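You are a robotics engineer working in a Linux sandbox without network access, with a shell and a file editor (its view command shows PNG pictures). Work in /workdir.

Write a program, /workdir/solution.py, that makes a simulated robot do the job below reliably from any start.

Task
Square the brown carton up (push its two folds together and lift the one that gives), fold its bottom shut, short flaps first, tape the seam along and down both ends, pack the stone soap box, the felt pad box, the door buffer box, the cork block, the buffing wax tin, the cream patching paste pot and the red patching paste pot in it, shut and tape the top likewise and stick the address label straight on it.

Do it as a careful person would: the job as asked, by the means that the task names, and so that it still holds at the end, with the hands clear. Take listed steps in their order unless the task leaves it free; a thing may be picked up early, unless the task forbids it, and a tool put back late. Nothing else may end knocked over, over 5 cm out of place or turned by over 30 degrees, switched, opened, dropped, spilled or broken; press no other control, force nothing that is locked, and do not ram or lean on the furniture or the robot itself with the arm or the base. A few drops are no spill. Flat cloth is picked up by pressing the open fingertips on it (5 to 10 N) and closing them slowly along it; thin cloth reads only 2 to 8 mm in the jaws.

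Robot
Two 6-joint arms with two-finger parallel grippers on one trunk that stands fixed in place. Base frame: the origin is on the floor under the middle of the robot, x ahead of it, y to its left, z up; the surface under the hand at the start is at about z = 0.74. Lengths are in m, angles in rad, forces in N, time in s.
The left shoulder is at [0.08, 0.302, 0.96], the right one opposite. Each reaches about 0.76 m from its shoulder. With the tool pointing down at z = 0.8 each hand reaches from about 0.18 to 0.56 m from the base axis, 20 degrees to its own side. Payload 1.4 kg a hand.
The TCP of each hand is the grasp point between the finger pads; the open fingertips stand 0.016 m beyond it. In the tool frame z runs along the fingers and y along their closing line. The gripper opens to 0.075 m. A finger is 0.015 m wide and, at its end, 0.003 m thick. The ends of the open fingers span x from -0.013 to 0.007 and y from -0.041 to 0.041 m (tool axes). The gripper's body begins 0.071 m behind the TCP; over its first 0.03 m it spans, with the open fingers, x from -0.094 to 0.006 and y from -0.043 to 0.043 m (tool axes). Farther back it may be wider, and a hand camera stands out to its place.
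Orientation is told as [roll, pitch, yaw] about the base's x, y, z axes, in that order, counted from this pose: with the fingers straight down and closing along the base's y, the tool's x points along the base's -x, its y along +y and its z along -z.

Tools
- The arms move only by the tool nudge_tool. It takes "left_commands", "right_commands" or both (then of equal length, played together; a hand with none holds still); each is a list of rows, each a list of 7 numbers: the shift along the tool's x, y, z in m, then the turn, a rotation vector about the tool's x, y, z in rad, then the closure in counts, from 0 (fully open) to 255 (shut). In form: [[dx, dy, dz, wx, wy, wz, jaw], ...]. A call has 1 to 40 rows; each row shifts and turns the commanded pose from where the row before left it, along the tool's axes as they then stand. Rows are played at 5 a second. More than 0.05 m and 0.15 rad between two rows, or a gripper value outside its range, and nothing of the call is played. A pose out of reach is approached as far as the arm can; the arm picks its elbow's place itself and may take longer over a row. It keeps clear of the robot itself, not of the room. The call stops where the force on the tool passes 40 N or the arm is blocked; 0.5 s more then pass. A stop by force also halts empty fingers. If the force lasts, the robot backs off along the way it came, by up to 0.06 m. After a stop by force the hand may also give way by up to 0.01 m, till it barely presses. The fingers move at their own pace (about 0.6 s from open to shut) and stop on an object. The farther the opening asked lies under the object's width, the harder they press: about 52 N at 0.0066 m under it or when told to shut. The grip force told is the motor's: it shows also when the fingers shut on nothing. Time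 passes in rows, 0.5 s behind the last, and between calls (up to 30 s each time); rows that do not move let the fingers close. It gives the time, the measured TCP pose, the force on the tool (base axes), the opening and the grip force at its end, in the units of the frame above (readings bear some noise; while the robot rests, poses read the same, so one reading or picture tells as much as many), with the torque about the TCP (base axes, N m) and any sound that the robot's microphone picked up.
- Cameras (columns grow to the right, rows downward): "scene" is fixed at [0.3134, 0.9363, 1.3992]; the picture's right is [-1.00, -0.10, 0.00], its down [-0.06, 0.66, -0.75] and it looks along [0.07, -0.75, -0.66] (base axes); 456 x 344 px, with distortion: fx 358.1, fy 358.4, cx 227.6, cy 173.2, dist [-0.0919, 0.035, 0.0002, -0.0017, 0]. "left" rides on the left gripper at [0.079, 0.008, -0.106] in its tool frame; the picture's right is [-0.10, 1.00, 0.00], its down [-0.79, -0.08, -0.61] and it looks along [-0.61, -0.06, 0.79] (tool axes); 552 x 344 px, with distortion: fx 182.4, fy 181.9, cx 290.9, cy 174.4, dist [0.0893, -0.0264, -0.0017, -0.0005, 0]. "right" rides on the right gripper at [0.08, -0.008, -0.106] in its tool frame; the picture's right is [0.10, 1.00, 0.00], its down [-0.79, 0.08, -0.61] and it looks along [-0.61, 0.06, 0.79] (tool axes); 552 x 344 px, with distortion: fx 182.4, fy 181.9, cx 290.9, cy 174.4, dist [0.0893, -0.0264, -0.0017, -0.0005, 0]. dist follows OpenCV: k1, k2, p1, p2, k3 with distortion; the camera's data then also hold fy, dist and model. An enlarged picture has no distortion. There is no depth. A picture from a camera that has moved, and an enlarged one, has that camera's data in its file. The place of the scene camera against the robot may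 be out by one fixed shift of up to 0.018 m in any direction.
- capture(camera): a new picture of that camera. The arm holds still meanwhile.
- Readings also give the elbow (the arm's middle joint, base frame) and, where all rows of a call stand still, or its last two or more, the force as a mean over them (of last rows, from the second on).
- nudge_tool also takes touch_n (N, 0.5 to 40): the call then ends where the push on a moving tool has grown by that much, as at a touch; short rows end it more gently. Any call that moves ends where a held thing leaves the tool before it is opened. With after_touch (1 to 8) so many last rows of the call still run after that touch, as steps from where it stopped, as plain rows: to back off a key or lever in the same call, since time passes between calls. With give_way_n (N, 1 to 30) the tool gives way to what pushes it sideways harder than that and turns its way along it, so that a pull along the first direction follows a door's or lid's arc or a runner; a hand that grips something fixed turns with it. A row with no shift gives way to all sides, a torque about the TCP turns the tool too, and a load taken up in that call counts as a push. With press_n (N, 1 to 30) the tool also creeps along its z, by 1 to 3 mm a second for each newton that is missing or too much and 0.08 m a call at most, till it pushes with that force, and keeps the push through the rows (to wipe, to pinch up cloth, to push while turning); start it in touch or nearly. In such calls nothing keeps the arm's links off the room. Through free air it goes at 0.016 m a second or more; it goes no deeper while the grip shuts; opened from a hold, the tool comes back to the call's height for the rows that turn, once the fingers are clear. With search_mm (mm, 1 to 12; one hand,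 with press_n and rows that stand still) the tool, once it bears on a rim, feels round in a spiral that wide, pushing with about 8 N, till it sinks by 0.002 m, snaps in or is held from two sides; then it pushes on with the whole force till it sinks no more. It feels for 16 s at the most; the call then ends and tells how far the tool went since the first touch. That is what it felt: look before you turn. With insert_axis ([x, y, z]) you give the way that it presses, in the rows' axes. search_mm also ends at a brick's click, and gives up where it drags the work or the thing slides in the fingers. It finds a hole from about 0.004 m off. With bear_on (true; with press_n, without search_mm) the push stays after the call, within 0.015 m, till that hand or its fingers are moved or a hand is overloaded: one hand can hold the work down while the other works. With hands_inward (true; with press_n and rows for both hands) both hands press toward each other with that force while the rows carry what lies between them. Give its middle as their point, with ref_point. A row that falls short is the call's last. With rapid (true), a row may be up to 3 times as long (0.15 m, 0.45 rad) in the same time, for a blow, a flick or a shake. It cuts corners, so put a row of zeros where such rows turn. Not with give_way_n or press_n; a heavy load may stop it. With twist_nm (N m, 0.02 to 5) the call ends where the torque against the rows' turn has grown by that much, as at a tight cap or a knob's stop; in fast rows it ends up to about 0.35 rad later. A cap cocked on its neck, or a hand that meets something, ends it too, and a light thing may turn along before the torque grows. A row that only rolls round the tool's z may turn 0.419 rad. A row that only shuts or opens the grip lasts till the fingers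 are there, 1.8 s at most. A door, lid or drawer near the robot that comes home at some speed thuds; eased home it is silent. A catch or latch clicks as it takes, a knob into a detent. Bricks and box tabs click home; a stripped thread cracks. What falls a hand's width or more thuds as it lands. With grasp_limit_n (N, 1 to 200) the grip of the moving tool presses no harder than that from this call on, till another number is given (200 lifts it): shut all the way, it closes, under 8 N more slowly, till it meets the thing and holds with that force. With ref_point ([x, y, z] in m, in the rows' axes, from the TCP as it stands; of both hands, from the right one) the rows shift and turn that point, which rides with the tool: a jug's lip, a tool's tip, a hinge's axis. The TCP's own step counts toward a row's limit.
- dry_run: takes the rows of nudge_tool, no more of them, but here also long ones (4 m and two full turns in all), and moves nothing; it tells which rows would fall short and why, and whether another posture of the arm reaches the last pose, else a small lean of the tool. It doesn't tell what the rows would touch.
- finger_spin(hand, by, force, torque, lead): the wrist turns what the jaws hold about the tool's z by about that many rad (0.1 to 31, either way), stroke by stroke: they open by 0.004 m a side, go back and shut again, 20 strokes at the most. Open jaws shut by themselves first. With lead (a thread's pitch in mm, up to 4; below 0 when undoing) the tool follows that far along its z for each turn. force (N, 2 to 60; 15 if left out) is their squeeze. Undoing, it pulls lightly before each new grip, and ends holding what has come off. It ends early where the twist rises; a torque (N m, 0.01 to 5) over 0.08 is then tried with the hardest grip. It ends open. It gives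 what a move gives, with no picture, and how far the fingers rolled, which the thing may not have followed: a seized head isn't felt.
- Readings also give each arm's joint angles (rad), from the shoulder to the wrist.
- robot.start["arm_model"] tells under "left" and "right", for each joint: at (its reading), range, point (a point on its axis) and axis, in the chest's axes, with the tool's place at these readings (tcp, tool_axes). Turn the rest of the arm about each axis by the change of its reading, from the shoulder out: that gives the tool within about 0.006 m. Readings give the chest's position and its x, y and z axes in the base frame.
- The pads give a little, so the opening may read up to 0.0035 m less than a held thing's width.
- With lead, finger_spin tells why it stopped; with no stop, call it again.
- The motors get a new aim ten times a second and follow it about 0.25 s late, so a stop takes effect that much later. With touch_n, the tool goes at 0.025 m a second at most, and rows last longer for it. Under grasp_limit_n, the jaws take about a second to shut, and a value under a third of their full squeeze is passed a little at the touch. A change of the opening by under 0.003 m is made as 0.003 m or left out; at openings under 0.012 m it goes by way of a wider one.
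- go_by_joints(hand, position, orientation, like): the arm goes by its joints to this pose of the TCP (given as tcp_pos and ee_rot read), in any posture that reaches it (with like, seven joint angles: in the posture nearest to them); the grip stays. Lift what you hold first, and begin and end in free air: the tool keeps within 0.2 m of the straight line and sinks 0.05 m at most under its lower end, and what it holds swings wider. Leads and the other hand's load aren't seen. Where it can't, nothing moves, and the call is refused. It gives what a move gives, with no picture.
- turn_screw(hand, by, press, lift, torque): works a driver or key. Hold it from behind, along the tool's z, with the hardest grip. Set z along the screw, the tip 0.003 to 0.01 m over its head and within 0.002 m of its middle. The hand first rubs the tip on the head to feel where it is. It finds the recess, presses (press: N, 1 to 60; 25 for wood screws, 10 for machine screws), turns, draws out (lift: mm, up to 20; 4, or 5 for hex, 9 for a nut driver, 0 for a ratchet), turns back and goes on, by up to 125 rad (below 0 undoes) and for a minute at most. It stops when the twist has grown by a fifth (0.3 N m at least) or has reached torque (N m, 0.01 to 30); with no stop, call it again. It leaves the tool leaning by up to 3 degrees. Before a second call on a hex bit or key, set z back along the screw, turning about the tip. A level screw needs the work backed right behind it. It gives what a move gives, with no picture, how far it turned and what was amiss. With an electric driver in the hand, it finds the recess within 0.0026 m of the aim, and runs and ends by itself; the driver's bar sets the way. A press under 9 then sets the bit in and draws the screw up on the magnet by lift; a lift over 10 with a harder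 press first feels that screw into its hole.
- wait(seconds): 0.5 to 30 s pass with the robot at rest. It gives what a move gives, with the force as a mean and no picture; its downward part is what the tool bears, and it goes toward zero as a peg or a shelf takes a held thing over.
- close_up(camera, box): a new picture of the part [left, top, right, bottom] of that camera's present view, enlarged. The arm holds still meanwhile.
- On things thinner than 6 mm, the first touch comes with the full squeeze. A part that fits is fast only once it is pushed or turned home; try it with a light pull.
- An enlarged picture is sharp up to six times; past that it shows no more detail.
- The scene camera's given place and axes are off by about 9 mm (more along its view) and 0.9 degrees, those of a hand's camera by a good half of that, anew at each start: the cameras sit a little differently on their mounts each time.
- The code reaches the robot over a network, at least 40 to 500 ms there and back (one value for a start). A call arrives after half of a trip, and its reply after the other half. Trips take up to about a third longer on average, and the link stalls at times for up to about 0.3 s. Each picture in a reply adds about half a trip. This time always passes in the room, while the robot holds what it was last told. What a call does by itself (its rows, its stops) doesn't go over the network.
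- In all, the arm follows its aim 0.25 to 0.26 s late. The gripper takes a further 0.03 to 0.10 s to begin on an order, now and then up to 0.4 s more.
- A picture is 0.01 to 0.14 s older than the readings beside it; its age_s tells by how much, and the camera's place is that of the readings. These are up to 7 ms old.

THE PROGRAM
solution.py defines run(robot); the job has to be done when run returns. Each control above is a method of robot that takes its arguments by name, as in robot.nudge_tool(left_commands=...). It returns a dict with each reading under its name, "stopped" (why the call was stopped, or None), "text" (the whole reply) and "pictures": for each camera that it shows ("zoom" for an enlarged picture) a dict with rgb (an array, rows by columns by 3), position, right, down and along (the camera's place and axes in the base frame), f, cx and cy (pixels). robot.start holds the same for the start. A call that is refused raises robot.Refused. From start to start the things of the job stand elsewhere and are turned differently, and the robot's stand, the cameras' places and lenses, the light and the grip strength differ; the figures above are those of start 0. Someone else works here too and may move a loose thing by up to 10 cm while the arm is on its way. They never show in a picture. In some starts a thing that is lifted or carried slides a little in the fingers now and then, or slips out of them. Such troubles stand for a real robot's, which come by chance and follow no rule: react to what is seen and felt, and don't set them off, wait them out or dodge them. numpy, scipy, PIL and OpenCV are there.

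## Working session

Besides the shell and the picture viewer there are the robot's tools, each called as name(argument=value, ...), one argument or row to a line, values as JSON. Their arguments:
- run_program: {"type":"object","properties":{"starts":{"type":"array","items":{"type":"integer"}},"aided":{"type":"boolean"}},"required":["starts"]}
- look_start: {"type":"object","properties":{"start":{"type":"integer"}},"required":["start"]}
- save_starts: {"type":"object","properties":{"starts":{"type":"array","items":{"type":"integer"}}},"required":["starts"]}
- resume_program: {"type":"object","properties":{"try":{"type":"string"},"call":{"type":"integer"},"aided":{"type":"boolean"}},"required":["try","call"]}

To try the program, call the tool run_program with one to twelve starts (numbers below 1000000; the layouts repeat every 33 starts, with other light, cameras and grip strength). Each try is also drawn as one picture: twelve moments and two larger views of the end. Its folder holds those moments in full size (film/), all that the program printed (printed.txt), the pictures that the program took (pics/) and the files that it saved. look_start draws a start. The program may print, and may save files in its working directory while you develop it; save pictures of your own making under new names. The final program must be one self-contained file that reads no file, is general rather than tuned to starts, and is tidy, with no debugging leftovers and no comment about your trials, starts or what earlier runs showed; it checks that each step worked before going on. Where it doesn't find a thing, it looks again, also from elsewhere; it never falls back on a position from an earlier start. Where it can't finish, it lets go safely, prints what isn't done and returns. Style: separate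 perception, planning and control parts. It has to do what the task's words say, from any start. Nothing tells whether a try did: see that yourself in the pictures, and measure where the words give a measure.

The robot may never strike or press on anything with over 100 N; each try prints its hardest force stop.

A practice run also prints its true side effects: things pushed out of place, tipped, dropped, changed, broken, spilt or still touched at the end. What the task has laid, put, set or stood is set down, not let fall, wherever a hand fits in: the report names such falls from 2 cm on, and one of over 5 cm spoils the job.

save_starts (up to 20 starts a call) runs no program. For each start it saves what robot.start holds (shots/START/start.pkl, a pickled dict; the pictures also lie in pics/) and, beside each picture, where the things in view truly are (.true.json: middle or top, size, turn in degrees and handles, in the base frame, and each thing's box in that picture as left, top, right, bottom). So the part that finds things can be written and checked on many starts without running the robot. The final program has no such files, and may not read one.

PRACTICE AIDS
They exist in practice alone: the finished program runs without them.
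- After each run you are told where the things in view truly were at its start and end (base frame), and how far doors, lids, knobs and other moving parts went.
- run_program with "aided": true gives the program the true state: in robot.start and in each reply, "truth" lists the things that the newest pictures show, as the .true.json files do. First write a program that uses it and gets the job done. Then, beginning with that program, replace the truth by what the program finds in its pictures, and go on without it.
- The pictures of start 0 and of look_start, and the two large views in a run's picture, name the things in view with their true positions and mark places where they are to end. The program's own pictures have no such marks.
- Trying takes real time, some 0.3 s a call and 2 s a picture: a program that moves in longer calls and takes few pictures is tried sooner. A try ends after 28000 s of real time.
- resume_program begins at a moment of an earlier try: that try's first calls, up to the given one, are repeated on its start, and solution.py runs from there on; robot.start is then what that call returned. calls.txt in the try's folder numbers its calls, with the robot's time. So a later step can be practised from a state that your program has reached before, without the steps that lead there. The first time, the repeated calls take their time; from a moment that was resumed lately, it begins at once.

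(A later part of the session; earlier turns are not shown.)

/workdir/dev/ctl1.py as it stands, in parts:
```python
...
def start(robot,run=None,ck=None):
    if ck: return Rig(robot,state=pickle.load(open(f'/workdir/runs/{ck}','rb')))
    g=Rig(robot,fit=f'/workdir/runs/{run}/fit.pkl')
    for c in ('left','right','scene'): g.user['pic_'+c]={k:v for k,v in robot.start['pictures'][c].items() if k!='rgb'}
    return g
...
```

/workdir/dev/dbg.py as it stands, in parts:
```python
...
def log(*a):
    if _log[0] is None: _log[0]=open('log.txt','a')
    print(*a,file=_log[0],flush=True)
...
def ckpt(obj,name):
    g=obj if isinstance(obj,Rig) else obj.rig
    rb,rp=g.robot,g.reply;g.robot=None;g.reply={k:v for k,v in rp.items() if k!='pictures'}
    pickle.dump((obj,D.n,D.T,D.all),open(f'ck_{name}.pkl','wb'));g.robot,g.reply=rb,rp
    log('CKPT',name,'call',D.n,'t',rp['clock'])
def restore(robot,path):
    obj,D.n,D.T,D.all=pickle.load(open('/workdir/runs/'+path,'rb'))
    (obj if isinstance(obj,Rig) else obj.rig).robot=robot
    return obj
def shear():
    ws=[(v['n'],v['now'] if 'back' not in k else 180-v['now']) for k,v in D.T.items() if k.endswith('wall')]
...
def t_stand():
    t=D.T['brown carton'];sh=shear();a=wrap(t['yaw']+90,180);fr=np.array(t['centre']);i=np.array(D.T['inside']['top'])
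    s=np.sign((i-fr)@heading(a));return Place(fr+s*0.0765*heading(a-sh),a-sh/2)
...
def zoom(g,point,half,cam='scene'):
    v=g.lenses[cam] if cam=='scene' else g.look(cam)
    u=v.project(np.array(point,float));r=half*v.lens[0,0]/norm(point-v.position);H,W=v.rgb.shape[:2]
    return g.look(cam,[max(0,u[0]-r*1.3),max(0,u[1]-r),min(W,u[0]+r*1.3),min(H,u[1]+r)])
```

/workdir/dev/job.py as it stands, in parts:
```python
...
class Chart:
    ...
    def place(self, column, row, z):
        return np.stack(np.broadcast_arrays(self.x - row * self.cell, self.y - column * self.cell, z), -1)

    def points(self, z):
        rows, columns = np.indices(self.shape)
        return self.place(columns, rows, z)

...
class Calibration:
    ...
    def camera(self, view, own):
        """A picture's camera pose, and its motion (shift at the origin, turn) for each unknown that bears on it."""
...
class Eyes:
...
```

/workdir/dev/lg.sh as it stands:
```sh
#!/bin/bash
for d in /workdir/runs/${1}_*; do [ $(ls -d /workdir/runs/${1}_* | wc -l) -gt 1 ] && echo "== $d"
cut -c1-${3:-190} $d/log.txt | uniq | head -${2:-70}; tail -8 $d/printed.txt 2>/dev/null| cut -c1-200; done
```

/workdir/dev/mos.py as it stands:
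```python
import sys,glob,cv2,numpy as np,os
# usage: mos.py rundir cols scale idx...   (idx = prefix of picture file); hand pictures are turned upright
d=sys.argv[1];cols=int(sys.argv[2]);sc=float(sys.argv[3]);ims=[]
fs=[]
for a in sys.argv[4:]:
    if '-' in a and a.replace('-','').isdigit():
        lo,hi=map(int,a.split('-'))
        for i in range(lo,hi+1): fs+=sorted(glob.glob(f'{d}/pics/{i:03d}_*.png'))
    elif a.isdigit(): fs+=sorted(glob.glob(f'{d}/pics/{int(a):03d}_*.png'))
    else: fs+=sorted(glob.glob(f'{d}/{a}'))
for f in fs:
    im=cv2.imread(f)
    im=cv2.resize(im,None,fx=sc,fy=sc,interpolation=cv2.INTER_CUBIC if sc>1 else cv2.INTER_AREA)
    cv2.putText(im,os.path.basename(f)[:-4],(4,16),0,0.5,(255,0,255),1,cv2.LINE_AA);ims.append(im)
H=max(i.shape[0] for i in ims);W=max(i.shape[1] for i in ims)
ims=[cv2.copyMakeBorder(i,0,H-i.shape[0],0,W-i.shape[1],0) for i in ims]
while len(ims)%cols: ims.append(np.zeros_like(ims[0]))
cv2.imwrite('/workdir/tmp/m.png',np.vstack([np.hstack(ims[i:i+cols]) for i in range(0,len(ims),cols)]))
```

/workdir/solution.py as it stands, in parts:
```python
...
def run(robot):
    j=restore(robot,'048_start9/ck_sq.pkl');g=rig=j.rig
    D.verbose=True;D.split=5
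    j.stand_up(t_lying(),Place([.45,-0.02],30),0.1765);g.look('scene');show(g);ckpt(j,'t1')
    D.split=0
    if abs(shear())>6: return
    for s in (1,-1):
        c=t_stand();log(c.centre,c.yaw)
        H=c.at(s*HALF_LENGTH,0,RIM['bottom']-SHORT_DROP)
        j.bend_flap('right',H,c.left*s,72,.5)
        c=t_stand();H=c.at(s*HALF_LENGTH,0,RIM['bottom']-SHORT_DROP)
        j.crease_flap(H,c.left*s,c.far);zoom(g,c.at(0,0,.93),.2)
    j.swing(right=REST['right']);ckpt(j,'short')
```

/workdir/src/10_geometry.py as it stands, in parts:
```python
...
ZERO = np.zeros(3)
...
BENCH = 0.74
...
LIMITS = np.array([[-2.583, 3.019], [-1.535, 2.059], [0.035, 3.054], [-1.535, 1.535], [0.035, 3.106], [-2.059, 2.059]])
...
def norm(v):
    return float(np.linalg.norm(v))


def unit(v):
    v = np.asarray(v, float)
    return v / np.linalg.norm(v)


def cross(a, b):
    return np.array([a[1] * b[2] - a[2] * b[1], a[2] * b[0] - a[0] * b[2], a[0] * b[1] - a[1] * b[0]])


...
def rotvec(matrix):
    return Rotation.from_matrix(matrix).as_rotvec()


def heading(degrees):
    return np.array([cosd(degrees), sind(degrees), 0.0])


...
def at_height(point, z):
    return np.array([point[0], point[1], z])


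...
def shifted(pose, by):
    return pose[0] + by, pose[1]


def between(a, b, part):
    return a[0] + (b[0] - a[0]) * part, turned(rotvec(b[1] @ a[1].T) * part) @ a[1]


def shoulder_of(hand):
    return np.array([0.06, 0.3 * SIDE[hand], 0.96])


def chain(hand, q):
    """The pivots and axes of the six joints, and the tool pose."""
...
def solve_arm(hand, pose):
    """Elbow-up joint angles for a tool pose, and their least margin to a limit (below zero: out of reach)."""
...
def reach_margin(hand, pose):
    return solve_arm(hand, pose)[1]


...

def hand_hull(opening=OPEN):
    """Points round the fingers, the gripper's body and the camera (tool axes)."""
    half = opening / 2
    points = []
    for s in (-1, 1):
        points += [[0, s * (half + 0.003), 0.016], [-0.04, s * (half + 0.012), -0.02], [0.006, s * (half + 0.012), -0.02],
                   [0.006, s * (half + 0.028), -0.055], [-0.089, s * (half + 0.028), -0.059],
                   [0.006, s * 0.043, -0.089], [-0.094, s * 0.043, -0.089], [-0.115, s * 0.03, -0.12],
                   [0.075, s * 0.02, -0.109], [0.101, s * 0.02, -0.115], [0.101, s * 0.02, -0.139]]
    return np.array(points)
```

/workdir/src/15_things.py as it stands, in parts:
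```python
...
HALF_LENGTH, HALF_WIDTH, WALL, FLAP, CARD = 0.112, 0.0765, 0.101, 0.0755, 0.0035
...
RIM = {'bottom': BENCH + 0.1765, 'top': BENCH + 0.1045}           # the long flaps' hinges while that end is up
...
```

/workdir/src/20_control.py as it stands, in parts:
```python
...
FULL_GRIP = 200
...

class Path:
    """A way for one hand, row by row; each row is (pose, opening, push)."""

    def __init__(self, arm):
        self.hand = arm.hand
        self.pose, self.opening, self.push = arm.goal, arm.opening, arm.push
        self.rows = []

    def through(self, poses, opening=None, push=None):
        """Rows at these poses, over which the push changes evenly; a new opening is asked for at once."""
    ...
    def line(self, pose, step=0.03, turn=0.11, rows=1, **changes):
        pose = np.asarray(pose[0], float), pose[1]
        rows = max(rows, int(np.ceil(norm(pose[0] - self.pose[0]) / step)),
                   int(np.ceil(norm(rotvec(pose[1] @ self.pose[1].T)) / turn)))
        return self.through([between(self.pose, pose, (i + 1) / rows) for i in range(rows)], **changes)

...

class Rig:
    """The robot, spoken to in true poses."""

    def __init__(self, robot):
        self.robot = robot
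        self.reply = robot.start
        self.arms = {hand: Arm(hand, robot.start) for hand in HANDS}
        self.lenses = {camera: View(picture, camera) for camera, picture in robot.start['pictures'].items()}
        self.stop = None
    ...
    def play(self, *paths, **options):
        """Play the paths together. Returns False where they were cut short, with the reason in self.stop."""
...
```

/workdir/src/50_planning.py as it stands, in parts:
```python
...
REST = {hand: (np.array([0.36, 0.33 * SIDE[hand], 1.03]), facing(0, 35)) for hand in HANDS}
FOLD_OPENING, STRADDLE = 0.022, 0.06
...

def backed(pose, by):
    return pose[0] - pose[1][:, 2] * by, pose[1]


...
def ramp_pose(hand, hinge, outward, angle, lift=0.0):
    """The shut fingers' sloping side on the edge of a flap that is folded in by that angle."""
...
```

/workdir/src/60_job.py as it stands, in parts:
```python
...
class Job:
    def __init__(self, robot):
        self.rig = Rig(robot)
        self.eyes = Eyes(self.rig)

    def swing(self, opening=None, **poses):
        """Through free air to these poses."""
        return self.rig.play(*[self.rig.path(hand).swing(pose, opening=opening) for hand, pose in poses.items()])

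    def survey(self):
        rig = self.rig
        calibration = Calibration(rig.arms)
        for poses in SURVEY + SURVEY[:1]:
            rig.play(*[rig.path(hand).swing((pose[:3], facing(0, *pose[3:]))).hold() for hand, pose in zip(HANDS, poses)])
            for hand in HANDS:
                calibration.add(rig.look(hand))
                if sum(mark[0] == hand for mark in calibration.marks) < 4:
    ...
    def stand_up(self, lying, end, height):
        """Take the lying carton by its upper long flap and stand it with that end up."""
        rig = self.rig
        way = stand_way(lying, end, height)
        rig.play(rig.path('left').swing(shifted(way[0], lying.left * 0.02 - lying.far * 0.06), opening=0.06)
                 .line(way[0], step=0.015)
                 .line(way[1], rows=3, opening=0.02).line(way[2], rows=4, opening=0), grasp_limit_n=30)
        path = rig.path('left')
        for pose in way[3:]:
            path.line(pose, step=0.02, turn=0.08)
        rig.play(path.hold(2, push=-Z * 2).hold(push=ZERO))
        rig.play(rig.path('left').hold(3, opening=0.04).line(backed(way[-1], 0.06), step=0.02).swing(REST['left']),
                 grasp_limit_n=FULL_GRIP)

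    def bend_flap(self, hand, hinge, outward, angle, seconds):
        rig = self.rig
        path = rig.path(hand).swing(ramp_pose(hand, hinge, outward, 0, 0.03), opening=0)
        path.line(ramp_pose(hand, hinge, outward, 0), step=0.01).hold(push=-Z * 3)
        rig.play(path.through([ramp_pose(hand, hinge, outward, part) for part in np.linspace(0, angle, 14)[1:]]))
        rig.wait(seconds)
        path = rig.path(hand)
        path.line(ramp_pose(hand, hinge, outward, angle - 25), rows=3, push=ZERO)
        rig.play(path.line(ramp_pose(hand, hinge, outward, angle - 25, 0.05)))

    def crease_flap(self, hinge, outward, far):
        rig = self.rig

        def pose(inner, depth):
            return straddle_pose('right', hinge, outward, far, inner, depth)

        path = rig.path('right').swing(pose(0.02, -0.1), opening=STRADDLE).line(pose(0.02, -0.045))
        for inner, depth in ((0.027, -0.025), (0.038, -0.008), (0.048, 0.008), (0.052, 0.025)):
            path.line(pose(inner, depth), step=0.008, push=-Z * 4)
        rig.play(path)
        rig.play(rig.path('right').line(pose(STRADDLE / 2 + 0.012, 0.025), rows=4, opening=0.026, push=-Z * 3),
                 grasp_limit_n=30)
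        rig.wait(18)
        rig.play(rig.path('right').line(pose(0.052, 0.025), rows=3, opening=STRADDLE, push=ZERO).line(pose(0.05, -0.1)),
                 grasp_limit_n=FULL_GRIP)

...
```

```bash
cd /workdir; python3 - <<'E'
p='/workdir/src/15_things.py';s=open(p).read()
s=s.rstrip()+'''


class Block:
    """An upright box on the bench that the arms keep clear of."""

    def __init__(self, place, half_left, half_far, top):
        self.place, self.half, self.top = place, np.array([half_left, half_far]), top

    def distances(self, points):
        offsets = points - self.place.centre
        level = np.abs(np.stack([offsets @ self.place.left, offsets @ self.place.far], -1)) - self.half
        beyond = np.concatenate([level, points[..., 2:] - self.top], -1)
        return np.linalg.norm(np.maximum(beyond, 0), axis=-1) + np.minimum(beyond.max(-1), 0)


def lying_block(place):
    return Block(place, HALF_LENGTH + 0.005, WALL / 2 + FLAP, BENCH + 2 * HALF_WIDTH + CARD)


def standing_block(place, top):
    return Block(place, HALF_LENGTH + 0.004, HALF_WIDTH + 0.004, top)


'''
open(p,'w').write(s)
p='/workdir/src/10_geometry.py';s=open(p).read()
a=s.index("def hand_hull(")
s=s[:a]+'''def hand_hull(opening):
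    """Balls (tool point, radius) that cover the fingers, the gripper's body and the camera."""
    balls = [(0.088, 0, -0.124, 0.02), (0.045, 0, -0.11, 0.01), (-0.045, 0, -0.125, 0.042), (-0.09, 0, -0.12, 0.028)]
    for side, half in itertools.product((-1, 1), [opening / 2]):
        balls += [(0, side * (half + 0.002), 0.011, 0.005), (-0.008, side * (half + 0.004), -0.012, 0.01),
                  (-0.03, side * (half + 0.004), -0.025, 0.01), (-0.008, side * (half + 0.01), -0.045, 0.014),
                  (-0.05, side * (half + 0.01), -0.047, 0.014), (-0.078, side * (half + 0.014), -0.066, 0.014),
                  (-0.008, side * (half + 0.014), -0.07, 0.014), (-0.008, side * 0.03, -0.08, 0.014),
                  (-0.082, side * 0.03, -0.08, 0.014)]
    return np.array(balls)


def arm_balls(hand, pose, hull):
    """Middles and radii of balls that cover the hand, the wrist and the forearm."""
    pivots = chain(hand, solve_arm(hand, pose)[0])[0]
    links = [pivots[4], pivots[3], (2 * pivots[3] + pivots[2]) / 3, (pivots[3] + 2 * pivots[2]) / 3]
    return np.vstack([pose[0] + hull[:, :3] @ pose[1].T, links]), np.append(hull[:, 3], [0.045] * 4)


'''
s=s.replace("for side, half in itertools.product((-1, 1), [opening / 2]):","half = opening / 2\n    for side in (-1, 1):")
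open(p,'w').write(s)
p='/workdir/src/50_planning.py';s=open(p).read()
s=s.replace('''def backed(pose, by):''','''def clearance(hand, pose, hull, blocks):
    middles, radii = arm_balls(hand, pose, hull)
    return min([(middles[:, 2] - BENCH - radii).min()] + [(block.distances(middles) - radii).min() for block in blocks])


def within_reach(hand, pose):
    """This pose, or one near it with the joints inside their ranges."""
    return chain(hand, np.clip(solve_arm(hand, pose)[0], LIMITS[:, 0] + 0.12, LIMITS[:, 1] - 0.12))[2]


def clear_way(hand, start, goal, hull, blocks):
    """Poses to swing through, the goal last, so that the arm and what it holds pass the blocks."""
    wanted = min(0.02, clearance(hand, start, hull, blocks), clearance(hand, goal, hull, blocks)) - 0.003
    homeward = unit(at_height(shoulder_of(hand) - (start[0] + goal[0]) / 2, 0))
    detours = [Z * up + homeward * back + cross(Z, homeward) * side for up in (0, 0.04, 0.08, 0.13, 0.2, 0.27)
               for back in (0, 0.05, 0.11) for side in (0, 0.08, -0.08)]
    best, most = None, -np.inf
    for detour in sorted(detours, key=norm):
        lifted = [within_reach(hand, shifted(end, detour)) for end in (start, goal)]
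        for way in ([lifted[0], goal], [lifted[1], goal], [*lifted, goal]) if detour.any() else ([goal],):
            room = np.inf
            for pose in (pose for a, b in zip([start] + way, way) for pose in swing_poses(hand, a, b, 0.025, 0.135)):
                room = min(room, clearance(hand, pose, hull, blocks))
                if room <= most:
                    break
            if room > most:
                best, most = way, room
            if most >= wanted:
                return best
    return best


def backed(pose, by):''')
open(p,'w').write(s)
p='/workdir/src/20_control.py';s=open(p).read()
a=s.index("    def swing(self");b=s.index("class Rig:")
s=s[:a]+'''    def swing(self, pose, step=0.04, **changes):
        return self.through(swing_poses(self.hand, self.pose, (np.asarray(pose[0], float), pose[1]), step, 0.135), **changes)


'''+s[b:]
s=s.replace('''class Path:''','''def swing_poses(hand, start, goal, step, turn):
    """Through free air: the TCP goes straight while the wrist turns the way that its joints allow."""
    first, last = solve_arm(hand, start)[0], solve_arm(hand, goal)[0]

    def at(part):
        by_joints = chain(hand, first + (last - first) * part)[2]
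        straight = start[0] + (goal[0] - start[0]) * part
        for blend in (1.0, 0.66, 0.33):
            found = by_joints[0] + (straight - by_joints[0]) * blend, by_joints[1]
            if reach_margin(hand, found) > 0.04:
                return found
        return by_joints

    marks = [start] + [at(part) for part in np.linspace(0, 1, 13)[1:-1]] + [goal]
    cost = np.cumsum([0] + [max(norm(b[0] - a[0]) / step, angle_between(a[1], b[1]) / turn, 1e-6)
                            for a, b in zip(marks, marks[1:])])
    rows = int(np.ceil(cost[-1]))
    places = np.interp(np.arange(1, rows + 1) / rows * cost[-1], cost, np.arange(len(marks)))
    lower = np.minimum(places.astype(int), len(marks) - 2)
    return [between(marks[i], marks[i + 1], place - i) for i, place in zip(lower, places)]


class Path:''')
s=s.replace("norm(rotvec(pose[1] @ self.pose[1].T)) / turn","angle_between(pose[1], self.pose[1]) / turn")
open(p,'w').write(s)
p='/workdir/src/10_geometry.py';s=open(p).read()
s=s.replace('''def heading(''','''def angle_between(a, b):
    return float(np.arccos(np.clip(((a * b).sum() - 1) / 2, -1, 1)))


def heading(''')
open(p,'w').write(s)
p='/workdir/src/60_job.py';s=open(p).read()
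s=s.replace('''        self.eyes = Eyes(self.rig)
''','''        self.eyes = Eyes(self.rig)
        self.blocks, self.held = {}, {}

    def travel(self, hand, pose, opening=None):
        """A path through free air to this pose, round the things on the bench."""
        path = self.rig.path(hand)
        hull = hand_hull(max(path.opening, opening or 0))
        if hand in self.held:
            hull = np.vstack([hull, self.held[hand]])
        for via in clear_way(hand, path.pose, pose, hull, list(self.blocks.values())):
            path.swing(via, opening=opening, push=ZERO)
        return path
''')
s=s.replace("rig.play(rig.path('left').swing(shifted(way[0], lying.left * 0.02 - lying.far * 0.06), opening=0.06)","self.blocks['carton'] = lying_block(lying)\n        rig.play(self.travel('left', shifted(way[0], lying.left * 0.02 - lying.far * 0.06), 0.06)")
s=s.replace("""line(backed(way[-1], 0.06), step=0.02).swing(REST['left']),
                 grasp_limit_n=FULL_GRIP)
""","""line(backed(way[-1], 0.06), step=0.02), grasp_limit_n=FULL_GRIP)
        self.blocks['carton'] = standing_block(end, BENCH + height + FLAP)
        rig.play(self.travel('left', REST['left']))
""")
s=s.replace("path = rig.path(hand).swing(ramp_pose(hand, hinge, outward, 0, 0.03), opening=0)","path = self.travel(hand, ramp_pose(hand, hinge, outward, 0, 0.03), 0)")
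s=s.replace("path = rig.path('right').swing(pose(0.02, -0.1), opening=STRADDLE)","path = self.travel('right', pose(0.02, -0.1), STRADDLE)")
open(p,'w').write(s)
p='/workdir/dev/dbg.py';s=open(p).read()
s=s.replace("    return obj\n","    if not isinstance(obj,Rig):\n        for k in ('blocks','held'): obj.__dict__.setdefault(k,{})\n    return obj\n")
open(p,'w').write(s)
E
python3 dev/build.py; sed -i 's/;D.split=5//' solution.py; cat >> solution.py <<'E'
    for s in (1,-1):
        c=t_stand();log(c.centre,c.yaw)
        j.bend_flap('left',c.at(0,s*HALF_WIDTH,RIM['bottom']),c.far*s,75,8);zoom(g,c.at(0,0,.93),.2)
    ckpt(j,'long')
E
```

```text
(no output)
```

resume_program(
  try="runs/048_start9",
  call=61,
  aided=true,
)

```text
start 9: the program ran to its end; ended at 247 s after 31 calls; force stops 0; side effects: none; picture: runs/050_start9/film.png
truly, at the start (base frame, m): brown carton middle [0.498, -0.03, 0.742], turned -98.0 degrees; stone soap box middle [0.429, 0.272, 0.754], turned -140.0 degrees; brown carton inside top [0.454, -0.024, 0.818], turned -98.0 degrees; felt pad box middle [0.559, 0.254, 0.756], turned 136.0 degrees; door buffer box middle [0.51, 0.42, 0.752], turned 135.0 degrees; cork block middle [0.682, 0.232, 0.753], turned 36.0 degrees; buffing wax tin middle [0.374, 0.162, 0.755], turned 38.0 degrees; patching paste pot middle [0.417, 0.404, 0.76], turned 57.0 degrees; patching paste pot middle [0.702, 0.341, 0.76], turned -101.0 degrees; address label middle [0.611, -0.557, 0.815], turned -79.0 degrees; brown carton front bottom flap middle [0.41, -0.018, 0.742], turned to 0.0 degrees (shut 90.0, open 0.0); brown carton back bottom flap middle [0.389, -0.166, 0.751], turned to 0.0 degrees (shut 90.0, open 0.0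); brown carton left bottom flap middle [0.419, 0.016, 0.748], turned to 0.0 degrees (shut 90.0, open 0.0); brown carton back wall middle [0.477, -0.179, 0.751], turned to 178.0 degrees (shut 90.0, open 0.0); brown carton left wall middle [0.503, 0.005, 0.748], turned to 2.0 degrees (shut 90.0, open 0.0); brown carton right wall middle [0.472, -0.214, 0.744], turned to 2.0 degrees (shut 90.0, open 0.0)
truly, at the end (base frame, m): brown carton middle [0.38, -0.084, 0.866], turned -58.0 degrees; stone soap box middle [0.429, 0.272, 0.754], turned -140.0 degrees; felt pad box middle [0.559, 0.254, 0.756], turned 136.0 degrees; door buffer box middle [0.51, 0.42, 0.752], turned 135.0 degrees; cork block middle [0.682, 0.232, 0.753], turned 36.0 degrees; buffing wax tin middle [0.372, 0.201, 0.755], turned 35.0 degrees; patching paste pot middle [0.417, 0.404, 0.76], turned 57.0 degrees; patching paste pot middle [0.702, 0.341, 0.76], turned -101.0 degrees; address label middle [0.611, -0.557, 0.815], turned -79.0 degrees; brown carton front bottom flap middle [0.383, -0.082, 0.955], turned to 5.6 degrees (shut 90.0, open 0.0); brown carton left bottom flap middle [0.405, 0.021, 0.922], turned to 76.2 degrees (shut 90.0, open 0.0); brown carton right bottom flap middle [0.484, -0.105, 0.917], turned to 83.6 degrees (shut 90.0, open 0.0); brown carton back bottom flap middle [0.508, -0.001, 0.955], turned to 1.4 degrees (shut 90.0, open 0.0); brown carton left wall middle [0.385, 0.052, 0.866], turned to 90.6 degrees (shut 90.0, open 0.0); brown carton right wall middle [0.505, -0.136, 0.866], turned to 90.6 degrees (shut 90.0, open 0.0); brown carton back wall middle [0.509, 0.0, 0.866], turned to 89.4 degrees (shut 90.0, open 0.0)
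truly, parts that move: brown carton front bottom flap turns from 90 (shut) to 0 (open) degrees: 0 at the start, -0.6 to 16.7 on the way, 5.6 at the end; brown carton back bottom flap turns from 90 (shut) to 0 (open) degrees: 0 at the start, -2 to 9.4 on the way, 1.4 at the end; brown carton left bottom flap turns from 90 (shut) to 0 (open) degrees: 0 at the start, 0 to 126.8 on the way, 76.2 at the end; brown carton back wall turns from 90 (shut) to 0 (open) degrees: 178 at the start, 87.7 to 178 on the way, 89.4 at the end; brown carton left wall turns from 90 (shut) to 0 (open) degrees: 2 at the start, 2 to 92.3 on the way, 90.6 at the end; brown carton right wall turns from 90 (shut) to 0 (open) degrees: 2 at the start, 2 to 91.1 on the way, 90.6 at the end; brown carton left top flap turns from 90 (shut) to 0 (open) degrees: -0 at the start, -0 to -0 on the way, -0 at the end; brown carton back top flap turns from 90 (shut) to 0 (open) degrees: 0 at the start, 0 to 0 on the way, 0 at the end
```

```bash
cd /workdir; dev/lg.sh 050 70 170; python3 dev/mos.py runs/050_start9 3 0.8 'v/*.png'
```

```text
  !! margin left -0.08 [ 63.  23. 172. -93. 114. -75.]
#62 t=112 stand_up L[411,47,953] e[-1,-1,-2] F[-1,-1,-1] w3 W=90.3 |[464,38,774] y-89 t16
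#63 t=118 stand_up L[511,32,971] e[1,4,-1] F[5,-2,2] w3 W=89.0 |[381,-52,867] y-59 t90
#64 t=121 stand_up L[493,61,1012] e[1,-1,-6] F[0,-1,-3] w40 W=89.0 |[381,-52,866] y-59 t90
#65 t=124 stand_up L[359,332,1031] e[-1,3,1] F[4,0,3] w40 W=89.0 |[381,-52,866] y-59 t90
#66 t=124  L[359,332,1031] e[-1,3,1] F[4,0,3] w40 R[359,-330,1033] e[-1,0,4] F[2,0,3] w22 W=89.0 |[381,-52,866] y-59 t90
CKPT t1 call 66 t 123.8
[ 0.4473 -0.0137  0.74  ] 30.700000000000003
#67 t=131 bend_flap R[411,49,987] e[-2,6,42] F[-8,-4,8] w0 W=91.5 lbf=29 |[401,-77,866] y-58 t90
#69 t=134 bend_flap R[400,55,1029] e[-2,-2,6] F[0,-1,-3] w0 W=91.3 lbf=28 |[399,-75,866] y-58 t90
#70 t=141 crease_flap R[397,38,914] e[-2,5,10] F[-6,-5,2] w59 W=91.8 lbf=114 |[403,-79,866] y-58 t90
#71 t=142 crease_flap R[395,41,913] e[1,-1,10] F[-2,-4,4] w26 W=90.2 lbf=127 |[402,-77,866] y-58 t90
#73 t=164 crease_flap R[395,33,1034] e[0,-1,7] F[0,-1,-2] w60 W=90.1 lbf=76 |[402,-77,866] y-58 t90
[ 0.4664 -0.0359  0.74  ] 32.25
#75 t=171 bend_flap R[500,-90,964] e[0,4,19] F[-1,1,7] w0 W=88.1 lbf=76 rbf=60 |[400,-68,872] y-58 t90
#77 t=174 bend_flap R[508,-109,1028] e[0,0,4] F[6,6,3] w0 W=88.1 lbf=76 rbf=31 |[395,-64,866] y-58 t90
#78 t=181 crease_flap R[499,-118,918] e[5,-8,14] F[-6,-4,4] w60 W=87.5 rbf=110 |[394,-60,866] y-58 t90
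  STOP #79 crease_flap:1070 stopped in row 5 (right hand): the held thing left the tool; the commanded pose is now the measured one
#79 t=183 crease_flap R[496,-120,904] e[0,0,0] F[1,2,0] w24 W=88.4 rbf=138 |[393,-63,866] y-57 t90
#81 t=204 crease_flap R[492,-114,1027] e[1,1,-1] F[-1,1,-3] w60 W=88.3 lbf=76 rbf=84 |[393,-64,866] y-57 t90
#83 t=207 swing R[356,-332,1032] e[-4,-2,2] F[2,0,3] w60 W=88.1 lbf=76 rbf=84 |[390,-66,866] y-57 t90
CKPT short call 83 t 206.6
[ 0.4559 -0.0263  0.74  ] 32.25
#84 t=215 bend_flap L[501,4,1002] e[22,15,57] F[5,-3,16] w0 W=88.2 bbf=9 lbf=76 rbf=84 |[365,-87,866] y-55 t90
#86 t=225 bend_flap L[496,3,1021] e[3,2,-3] F[0,0,-3] w0 W=88.2 lbf=76 rbf=84 |[355,-92,866] y-56 t90
[ 0.4196 -0.0508  0.74  ] 33.300000000000004
  !! margin left -0.01 [43. 54. 14. 81. 75. 24.]
#89 t=236 bend_flap L[377,-78,997] e[-15,-15,53] F[-1,-1,18] w0 W=91.0 fbf=16 lbf=76 rbf=84 |[383,-82,866] y-57 t90
#91 t=246 bend_flap L[377,-72,1023] e[-1,-2,-1] F[2,-1,-1] w0 W=90.6 fbf=6 lbf=76 rbf=84 |[391,-75,866] y-57 t90
CKPT long call 92 t 246.5
```

View /workdir/tmp/m.png

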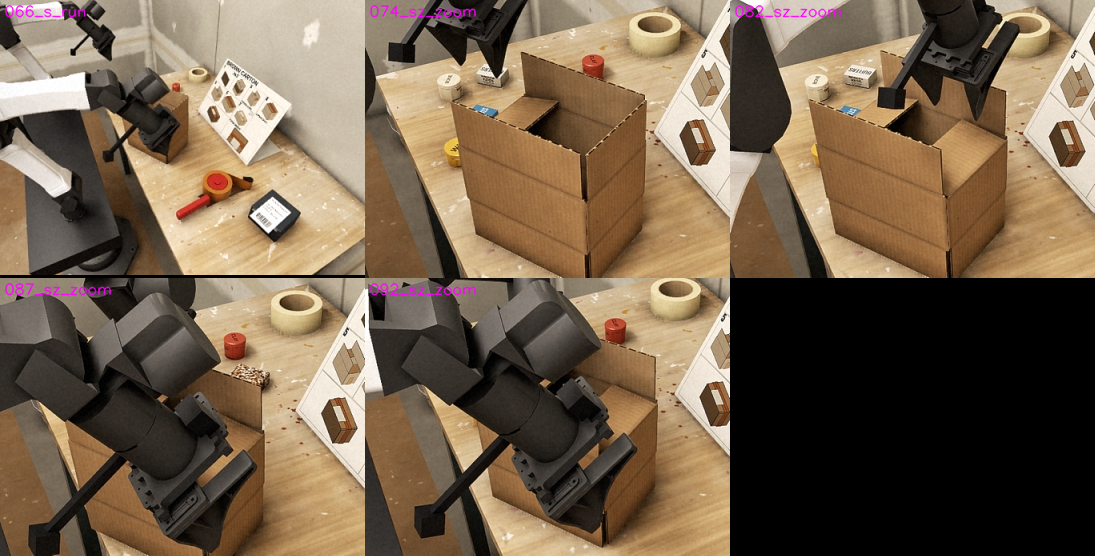

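```bash
cd /workdir; ls; ls src dev runs | head -120; wc -l src/*
```

```text
dev
pics
runs
shots
solution.py
src
start0
tmp
dev:
__pycache__
build.py
cal2.py
cal3.py
cal4.py
cal5.py
cal6.py
calib_fit.py
calib_study.py
calposes.pkl
cam0.py
ctl0.py
ctl1.py
dbg.py
gen_cal.py
gen_cal2.py
job.py
kin.py
kp_fit.py
lay.py
layouts.py
lg.sh
mos.py
ov.py
s_roll.py
search_gun.py
servo_fit.py
t1.py
t2.py
t3.py
t4.py
t5.py
t6.py
t7.py

runs:
003_start8
004_start0
005_start0
005_start17
005_start9
006_start9
007_start9
008_start9
009_start9
010_start9
011_start9
012_start9
013_start9
014_start9
015_start9
016_start9
017_start9
018_start9
019_start9
020_start9
021_start9
022_start9
023_start9
024_start9
025_start9
026_start9
027_start9
028_start9
029_start9
030_start9
031_start9
032_start0
032_start17
032_start22
032_start30
032_start5
032_start9
033_start9
034_start9
035_start9
036_start9
037_start9
038_start9
039_start9
040_start9
041_start9
042_start9
043_start9
044_start9
045_start9
046_start9
047_start9
048_start9
049_start9
050_start9

src:
00_head.py
10_geometry.py
15_things.py
20_control.py
30_calibration.py
40_eyes.py
50_planning.py
60_job.py
   16 src/00_head.py
  198 src/10_geometry.py
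   49 src/15_things.py
  261 src/20_control.py
  197 src/30_calibration.py
    5 src/40_eyes.py
  189 src/50_planning.py
  175 src/60_job.py
 1090 total
```

```bash
cd /workdir; cat src/10_geometry.py src/15_things.py
```

```text
# ======================================================================================================================
# Geometry
# ======================================================================================================================

X, Y, Z = np.eye(3)
ZERO = np.zeros(3)
HANDS = ('left', 'right')
SIDE = {'left': 1.0, 'right': -1.0}
BENCH = 0.74

# The arm: joint ranges, link lengths, and the TCP as seen from the wrist's centre (tool axes).
LIMITS = np.array([[-2.583, 3.019], [-1.535, 2.059], [0.035, 3.054], [-1.535, 1.535], [0.035, 3.106], [-2.059, 2.059]])
UPPER, FORE, FORE_RISE, WRIST = 0.264, float(np.hypot(0.245, 0.06)), float(np.arctan2(0.06, 0.245)), 0.074
HAND = np.array([0.044, 0.0, 0.1663])
TIP = np.array([0.0, 0.0, 0.016])
OPEN = 0.075
DOWN = np.diag([-1.0, 1.0, -1.0])


def rad(degrees):
    return np.radians(degrees)


def sind(degrees):
    return np.sin(np.radians(degrees))


def cosd(degrees):
    return np.cos(np.radians(degrees))


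def tand(degrees):
    return np.tan(np.radians(degrees))


def wrap(degrees, period=360.0):
    return (degrees + period / 2) % period - period / 2


def norm(v):
    return float(np.linalg.norm(v))


def unit(v):
    v = np.asarray(v, float)
    return v / np.linalg.norm(v)


def cross(a, b):
    return np.array([a[1] * b[2] - a[2] * b[1], a[2] * b[0] - a[0] * b[2], a[0] * b[1] - a[1] * b[0]])


def about_x(angle):
    c, s = np.cos(angle), np.sin(angle)
    return np.array([[1, 0, 0], [0, c, -s], [0, s, c]])


def about_y(angle):
    c, s = np.cos(angle), np.sin(angle)
    return np.array([[c, 0, s], [0, 1, 0], [-s, 0, c]])


def about_z(angle):
    c, s = np.cos(angle), np.sin(angle)
    return np.array([[c, -s, 0], [s, c, 0], [0, 0, 1]])


def turned(vector):
    return Rotation.from_rotvec(vector).as_matrix()


def rotvec(matrix):
    return Rotation.from_matrix(matrix).as_rotvec()


def angle_between(a, b):
    return float(np.arccos(np.clip(((a * b).sum() - 1) / 2, -1, 1)))


def heading(degrees):
    return np.array([cosd(degrees), sind(degrees), 0.0])


def bearing(v):
    return float(np.degrees(np.arctan2(v[1], v[0])))


def at_height(point, z):
    return np.array([point[0], point[1], z])


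def facing(yaw=0.0, pitch=0.0, roll=0.0, spin=0.0):
    """Tool axes from degrees: fingers down, then pitched along the heading yaw and rolled to its left."""
    return about_z(rad(yaw)) @ about_y(-rad(pitch)) @ about_x(rad(roll)) @ about_z(rad(spin)) @ DOWN


def pointing(along, camera_side):
    """Tool axes with the fingers along one direction and the camera as near to another as can be."""
    z = unit(along)
    x = unit(camera_side - z * (z @ camera_side))
    return np.column_stack([x, cross(z, x), z])


def with_point(point, axes, local=TIP):
    """The tool pose that puts a point of the tool (by default the fingertips' middle) on a point of the room."""
    return np.asarray(point, float) - axes @ local, axes


def shifted(pose, by):
    return pose[0] + by, pose[1]


def between(a, b, part):
    return a[0] + (b[0] - a[0]) * part, turned(rotvec(b[1] @ a[1].T) * part) @ a[1]


def shoulder_of(hand):
    return np.array([0.06, 0.3 * SIDE[hand], 0.96])


def chain(hand, q):
    """The pivots and axes of the six joints, and the tool pose."""
    s = SIDE[hand]
    base = about_z(-s * q[0])
    shoulder = shoulder_of(hand) + base[:, 0] * 0.02
    elbow = shoulder + (base @ about_y(q[1]))[:, 2] * UPPER
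    wrist = elbow + base @ about_y(q[1] + q[2] - np.pi / 2) @ [0.245, 0, 0.06]
    pitched = base @ about_y(q[1] + q[2] + q[3] - np.pi / 2)
    centre = wrist + pitched[:, 0] * WRIST
    swung = pitched @ about_z(s * (q[4] - np.pi / 2))
    axes = swung @ about_x(-s * q[5]) @ np.array([[0, 0, 1.0], [0, 1, 0], [-1, 0, 0]])
    pivots = np.array([shoulder_of(hand), shoulder, elbow, wrist, centre, centre])
    joint_axes = np.array([-s * Z, base[:, 1], base[:, 1], base[:, 1], s * pitched[:, 2], -s * swung[:, 0]])
    return pivots, joint_axes, (centre + axes @ HAND, axes)


def solve_arm(hand, pose):
    """Elbow-up joint angles for a tool pose, and their least margin to a limit (below zero: out of reach)."""
    s = SIDE[hand]
    centre = pose[0] - pose[1] @ HAND - shoulder_of(hand)
    yaw = np.arctan2(centre[1], centre[0])
    local = about_z(-yaw) @ pose[1]
    swing = np.arcsin(np.clip(local[1, 2], -1, 1))
    pitch = np.arctan2(-local[2, 2], local[0, 2])
    if pitch < -np.pi / 2:
        pitch += 2 * np.pi
    rest = (about_y(pitch) @ about_z(swing)).T @ local
    out = np.hypot(centre[0], centre[1]) - 0.02 - WRIST * np.cos(pitch)
    up = centre[2] + WRIST * np.sin(pitch)
    slack = UPPER + FORE - np.hypot(out, up)
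    span = np.clip(np.hypot(out, up), 0.03, UPPER + FORE - 1e-6)
    lift = np.arctan2(out, up) - np.arccos((UPPER ** 2 + span ** 2 - FORE ** 2) / (2 * UPPER * span))
    bend = np.pi - np.arccos((UPPER ** 2 + FORE ** 2 - span ** 2) / (2 * UPPER * FORE)) + FORE_RISE
    q = np.array([-s * yaw, lift, bend, pitch - lift - bend + np.pi / 2, np.pi / 2 + s * swing,
                  -s * np.arctan2(rest[2, 1], rest[1, 1])])
    return q, float(min(np.min(q - LIMITS[:, 0]), np.min(LIMITS[:, 1] - q), slack * 10))


def reach_margin(hand, pose):
    return solve_arm(hand, pose)[1]


def joint_torques(hand, q, loads=()):
    """The moment about each joint of the arm's own weight, and that of forces [(force, tool point)] it exerts."""
    pivots, joint_axes, (tcp, axes) = chain(hand, q)
    masses = [(1, 1.47, (pivots[1] + pivots[2]) / 2), (2, 0.98, (pivots[2] + pivots[3]) / 2),
              (3, 0.47, (pivots[3] + pivots[4]) / 2), (4, 0.4, pivots[4] + axes[:, 2] * 0.02),
              (5, 0.7, pivots[4] + axes @ [0.01, 0, 0.09])]
    weight = np.zeros(6)
    for j in range(1, 6):
        lever = sum(mass * (middle - pivots[j]) for link, mass, middle in masses if link >= j)
        weight[j] = 9.81 * (lever[0] * joint_axes[j][1] - lever[1] * joint_axes[j][0])
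    exerted = np.zeros(6)
    for force, point in loads:
        exerted += np.cross(joint_axes, tcp + axes @ point - pivots) @ force
    return weight, exerted


def hand_hull(opening):
    """Balls (tool point, radius) that cover the fingers, the gripper's body and the camera."""
    balls = [(0.088, 0, -0.124, 0.02), (0.045, 0, -0.11, 0.01), (-0.045, 0, -0.125, 0.042), (-0.09, 0, -0.12, 0.028)]
    half = opening / 2
    for side in (-1, 1):
        balls += [(0, side * (half + 0.002), 0.011, 0.005), (-0.008, side * (half + 0.004), -0.012, 0.01),
                  (-0.03, side * (half + 0.004), -0.025, 0.01), (-0.008, side * (half + 0.01), -0.045, 0.014),
                  (-0.05, side * (half + 0.01), -0.047, 0.014), (-0.078, side * (half + 0.014), -0.066, 0.014),
                  (-0.008, side * (half + 0.014), -0.07, 0.014), (-0.008, side * 0.03, -0.08, 0.014),
                  (-0.082, side * 0.03, -0.08, 0.014)]
    return np.array(balls)


def arm_balls(hand, pose, hull):
    """Middles and radii of balls that cover the hand, the wrist and the forearm."""
    pivots = chain(hand, solve_arm(hand, pose)[0])[0]
    links = [pivots[4], pivots[3], (2 * pivots[3] + pivots[2]) / 3, (pivots[3] + 2 * pivots[2]) / 3]
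    return np.vstack([pose[0] + hull[:, :3] @ pose[1].T, links]), np.append(hull[:, 3], [0.045] * 4)


# The carton: half the distances between its walls' middles, and its other sizes.
HALF_LENGTH, HALF_WIDTH, WALL, FLAP, CARD = 0.112, 0.0765, 0.101, 0.0755, 0.0035
END_WALL = 0.15
RIM = {'bottom': BENCH + 0.1765, 'top': BENCH + 0.1045}           # the long flaps' hinges while that end is up
SHORT_DROP = 0.004                                                # the short flaps' hinges lie that much lower
FLAT_LEFT, FLAT_RIGHT, FLAT_TOP = 0.11, -0.26, BENCH + 0.011     # the flat carton, from the middle of its lower long wall

# The tape gun lying on its side, as (left, far) from its roll's middle; far is from the handle to the roll.
HANDLE_LEFT, HANDLE_HEIGHT, GUN_HEIGHT = -0.027, BENCH + 0.025, BENCH + 0.029
CARRY_GRIP, WORK_GRIP = -0.10, -0.085
ROLLER_AT, ROLLER = (-0.060, 0.107), 0.0115
GUN_WEIGHT = 7.0


class Place:
    """A place on the bench with a heading: far is along it, left is across it."""

    def __init__(self, centre, yaw):
        self.centre, self.yaw = at_height(centre, BENCH), float(yaw)
        self.far, self.left = heading(yaw), heading(yaw + 90)

    def at(self, left=0.0, far=0.0, z=BENCH):
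        return at_height(self.centre + self.left * left + self.far * far, z)

    def toward(self, other, part):
        return Place(self.centre + (other.centre - self.centre) * part, self.yaw + wrap(other.yaw - self.yaw) * part)


class Block:
    """An upright box on the bench that the arms keep clear of."""

    def __init__(self, place, half_left, half_far, top):
        self.place, self.half, self.top = place, np.array([half_left, half_far]), top

    def distances(self, points):
        offsets = points - self.place.centre
        level = np.abs(np.stack([offsets @ self.place.left, offsets @ self.place.far], -1)) - self.half
        beyond = np.concatenate([level, points[..., 2:] - self.top], -1)
        return np.linalg.norm(np.maximum(beyond, 0), axis=-1) + np.minimum(beyond.max(-1), 0)


def lying_block(place):
    return Block(place, HALF_LENGTH + 0.005, WALL / 2 + FLAP, BENCH + 2 * HALF_WIDTH + CARD)


def standing_block(place, top):
    return Block(place, HALF_LENGTH + 0.004, HALF_WIDTH + 0.004, top)
```

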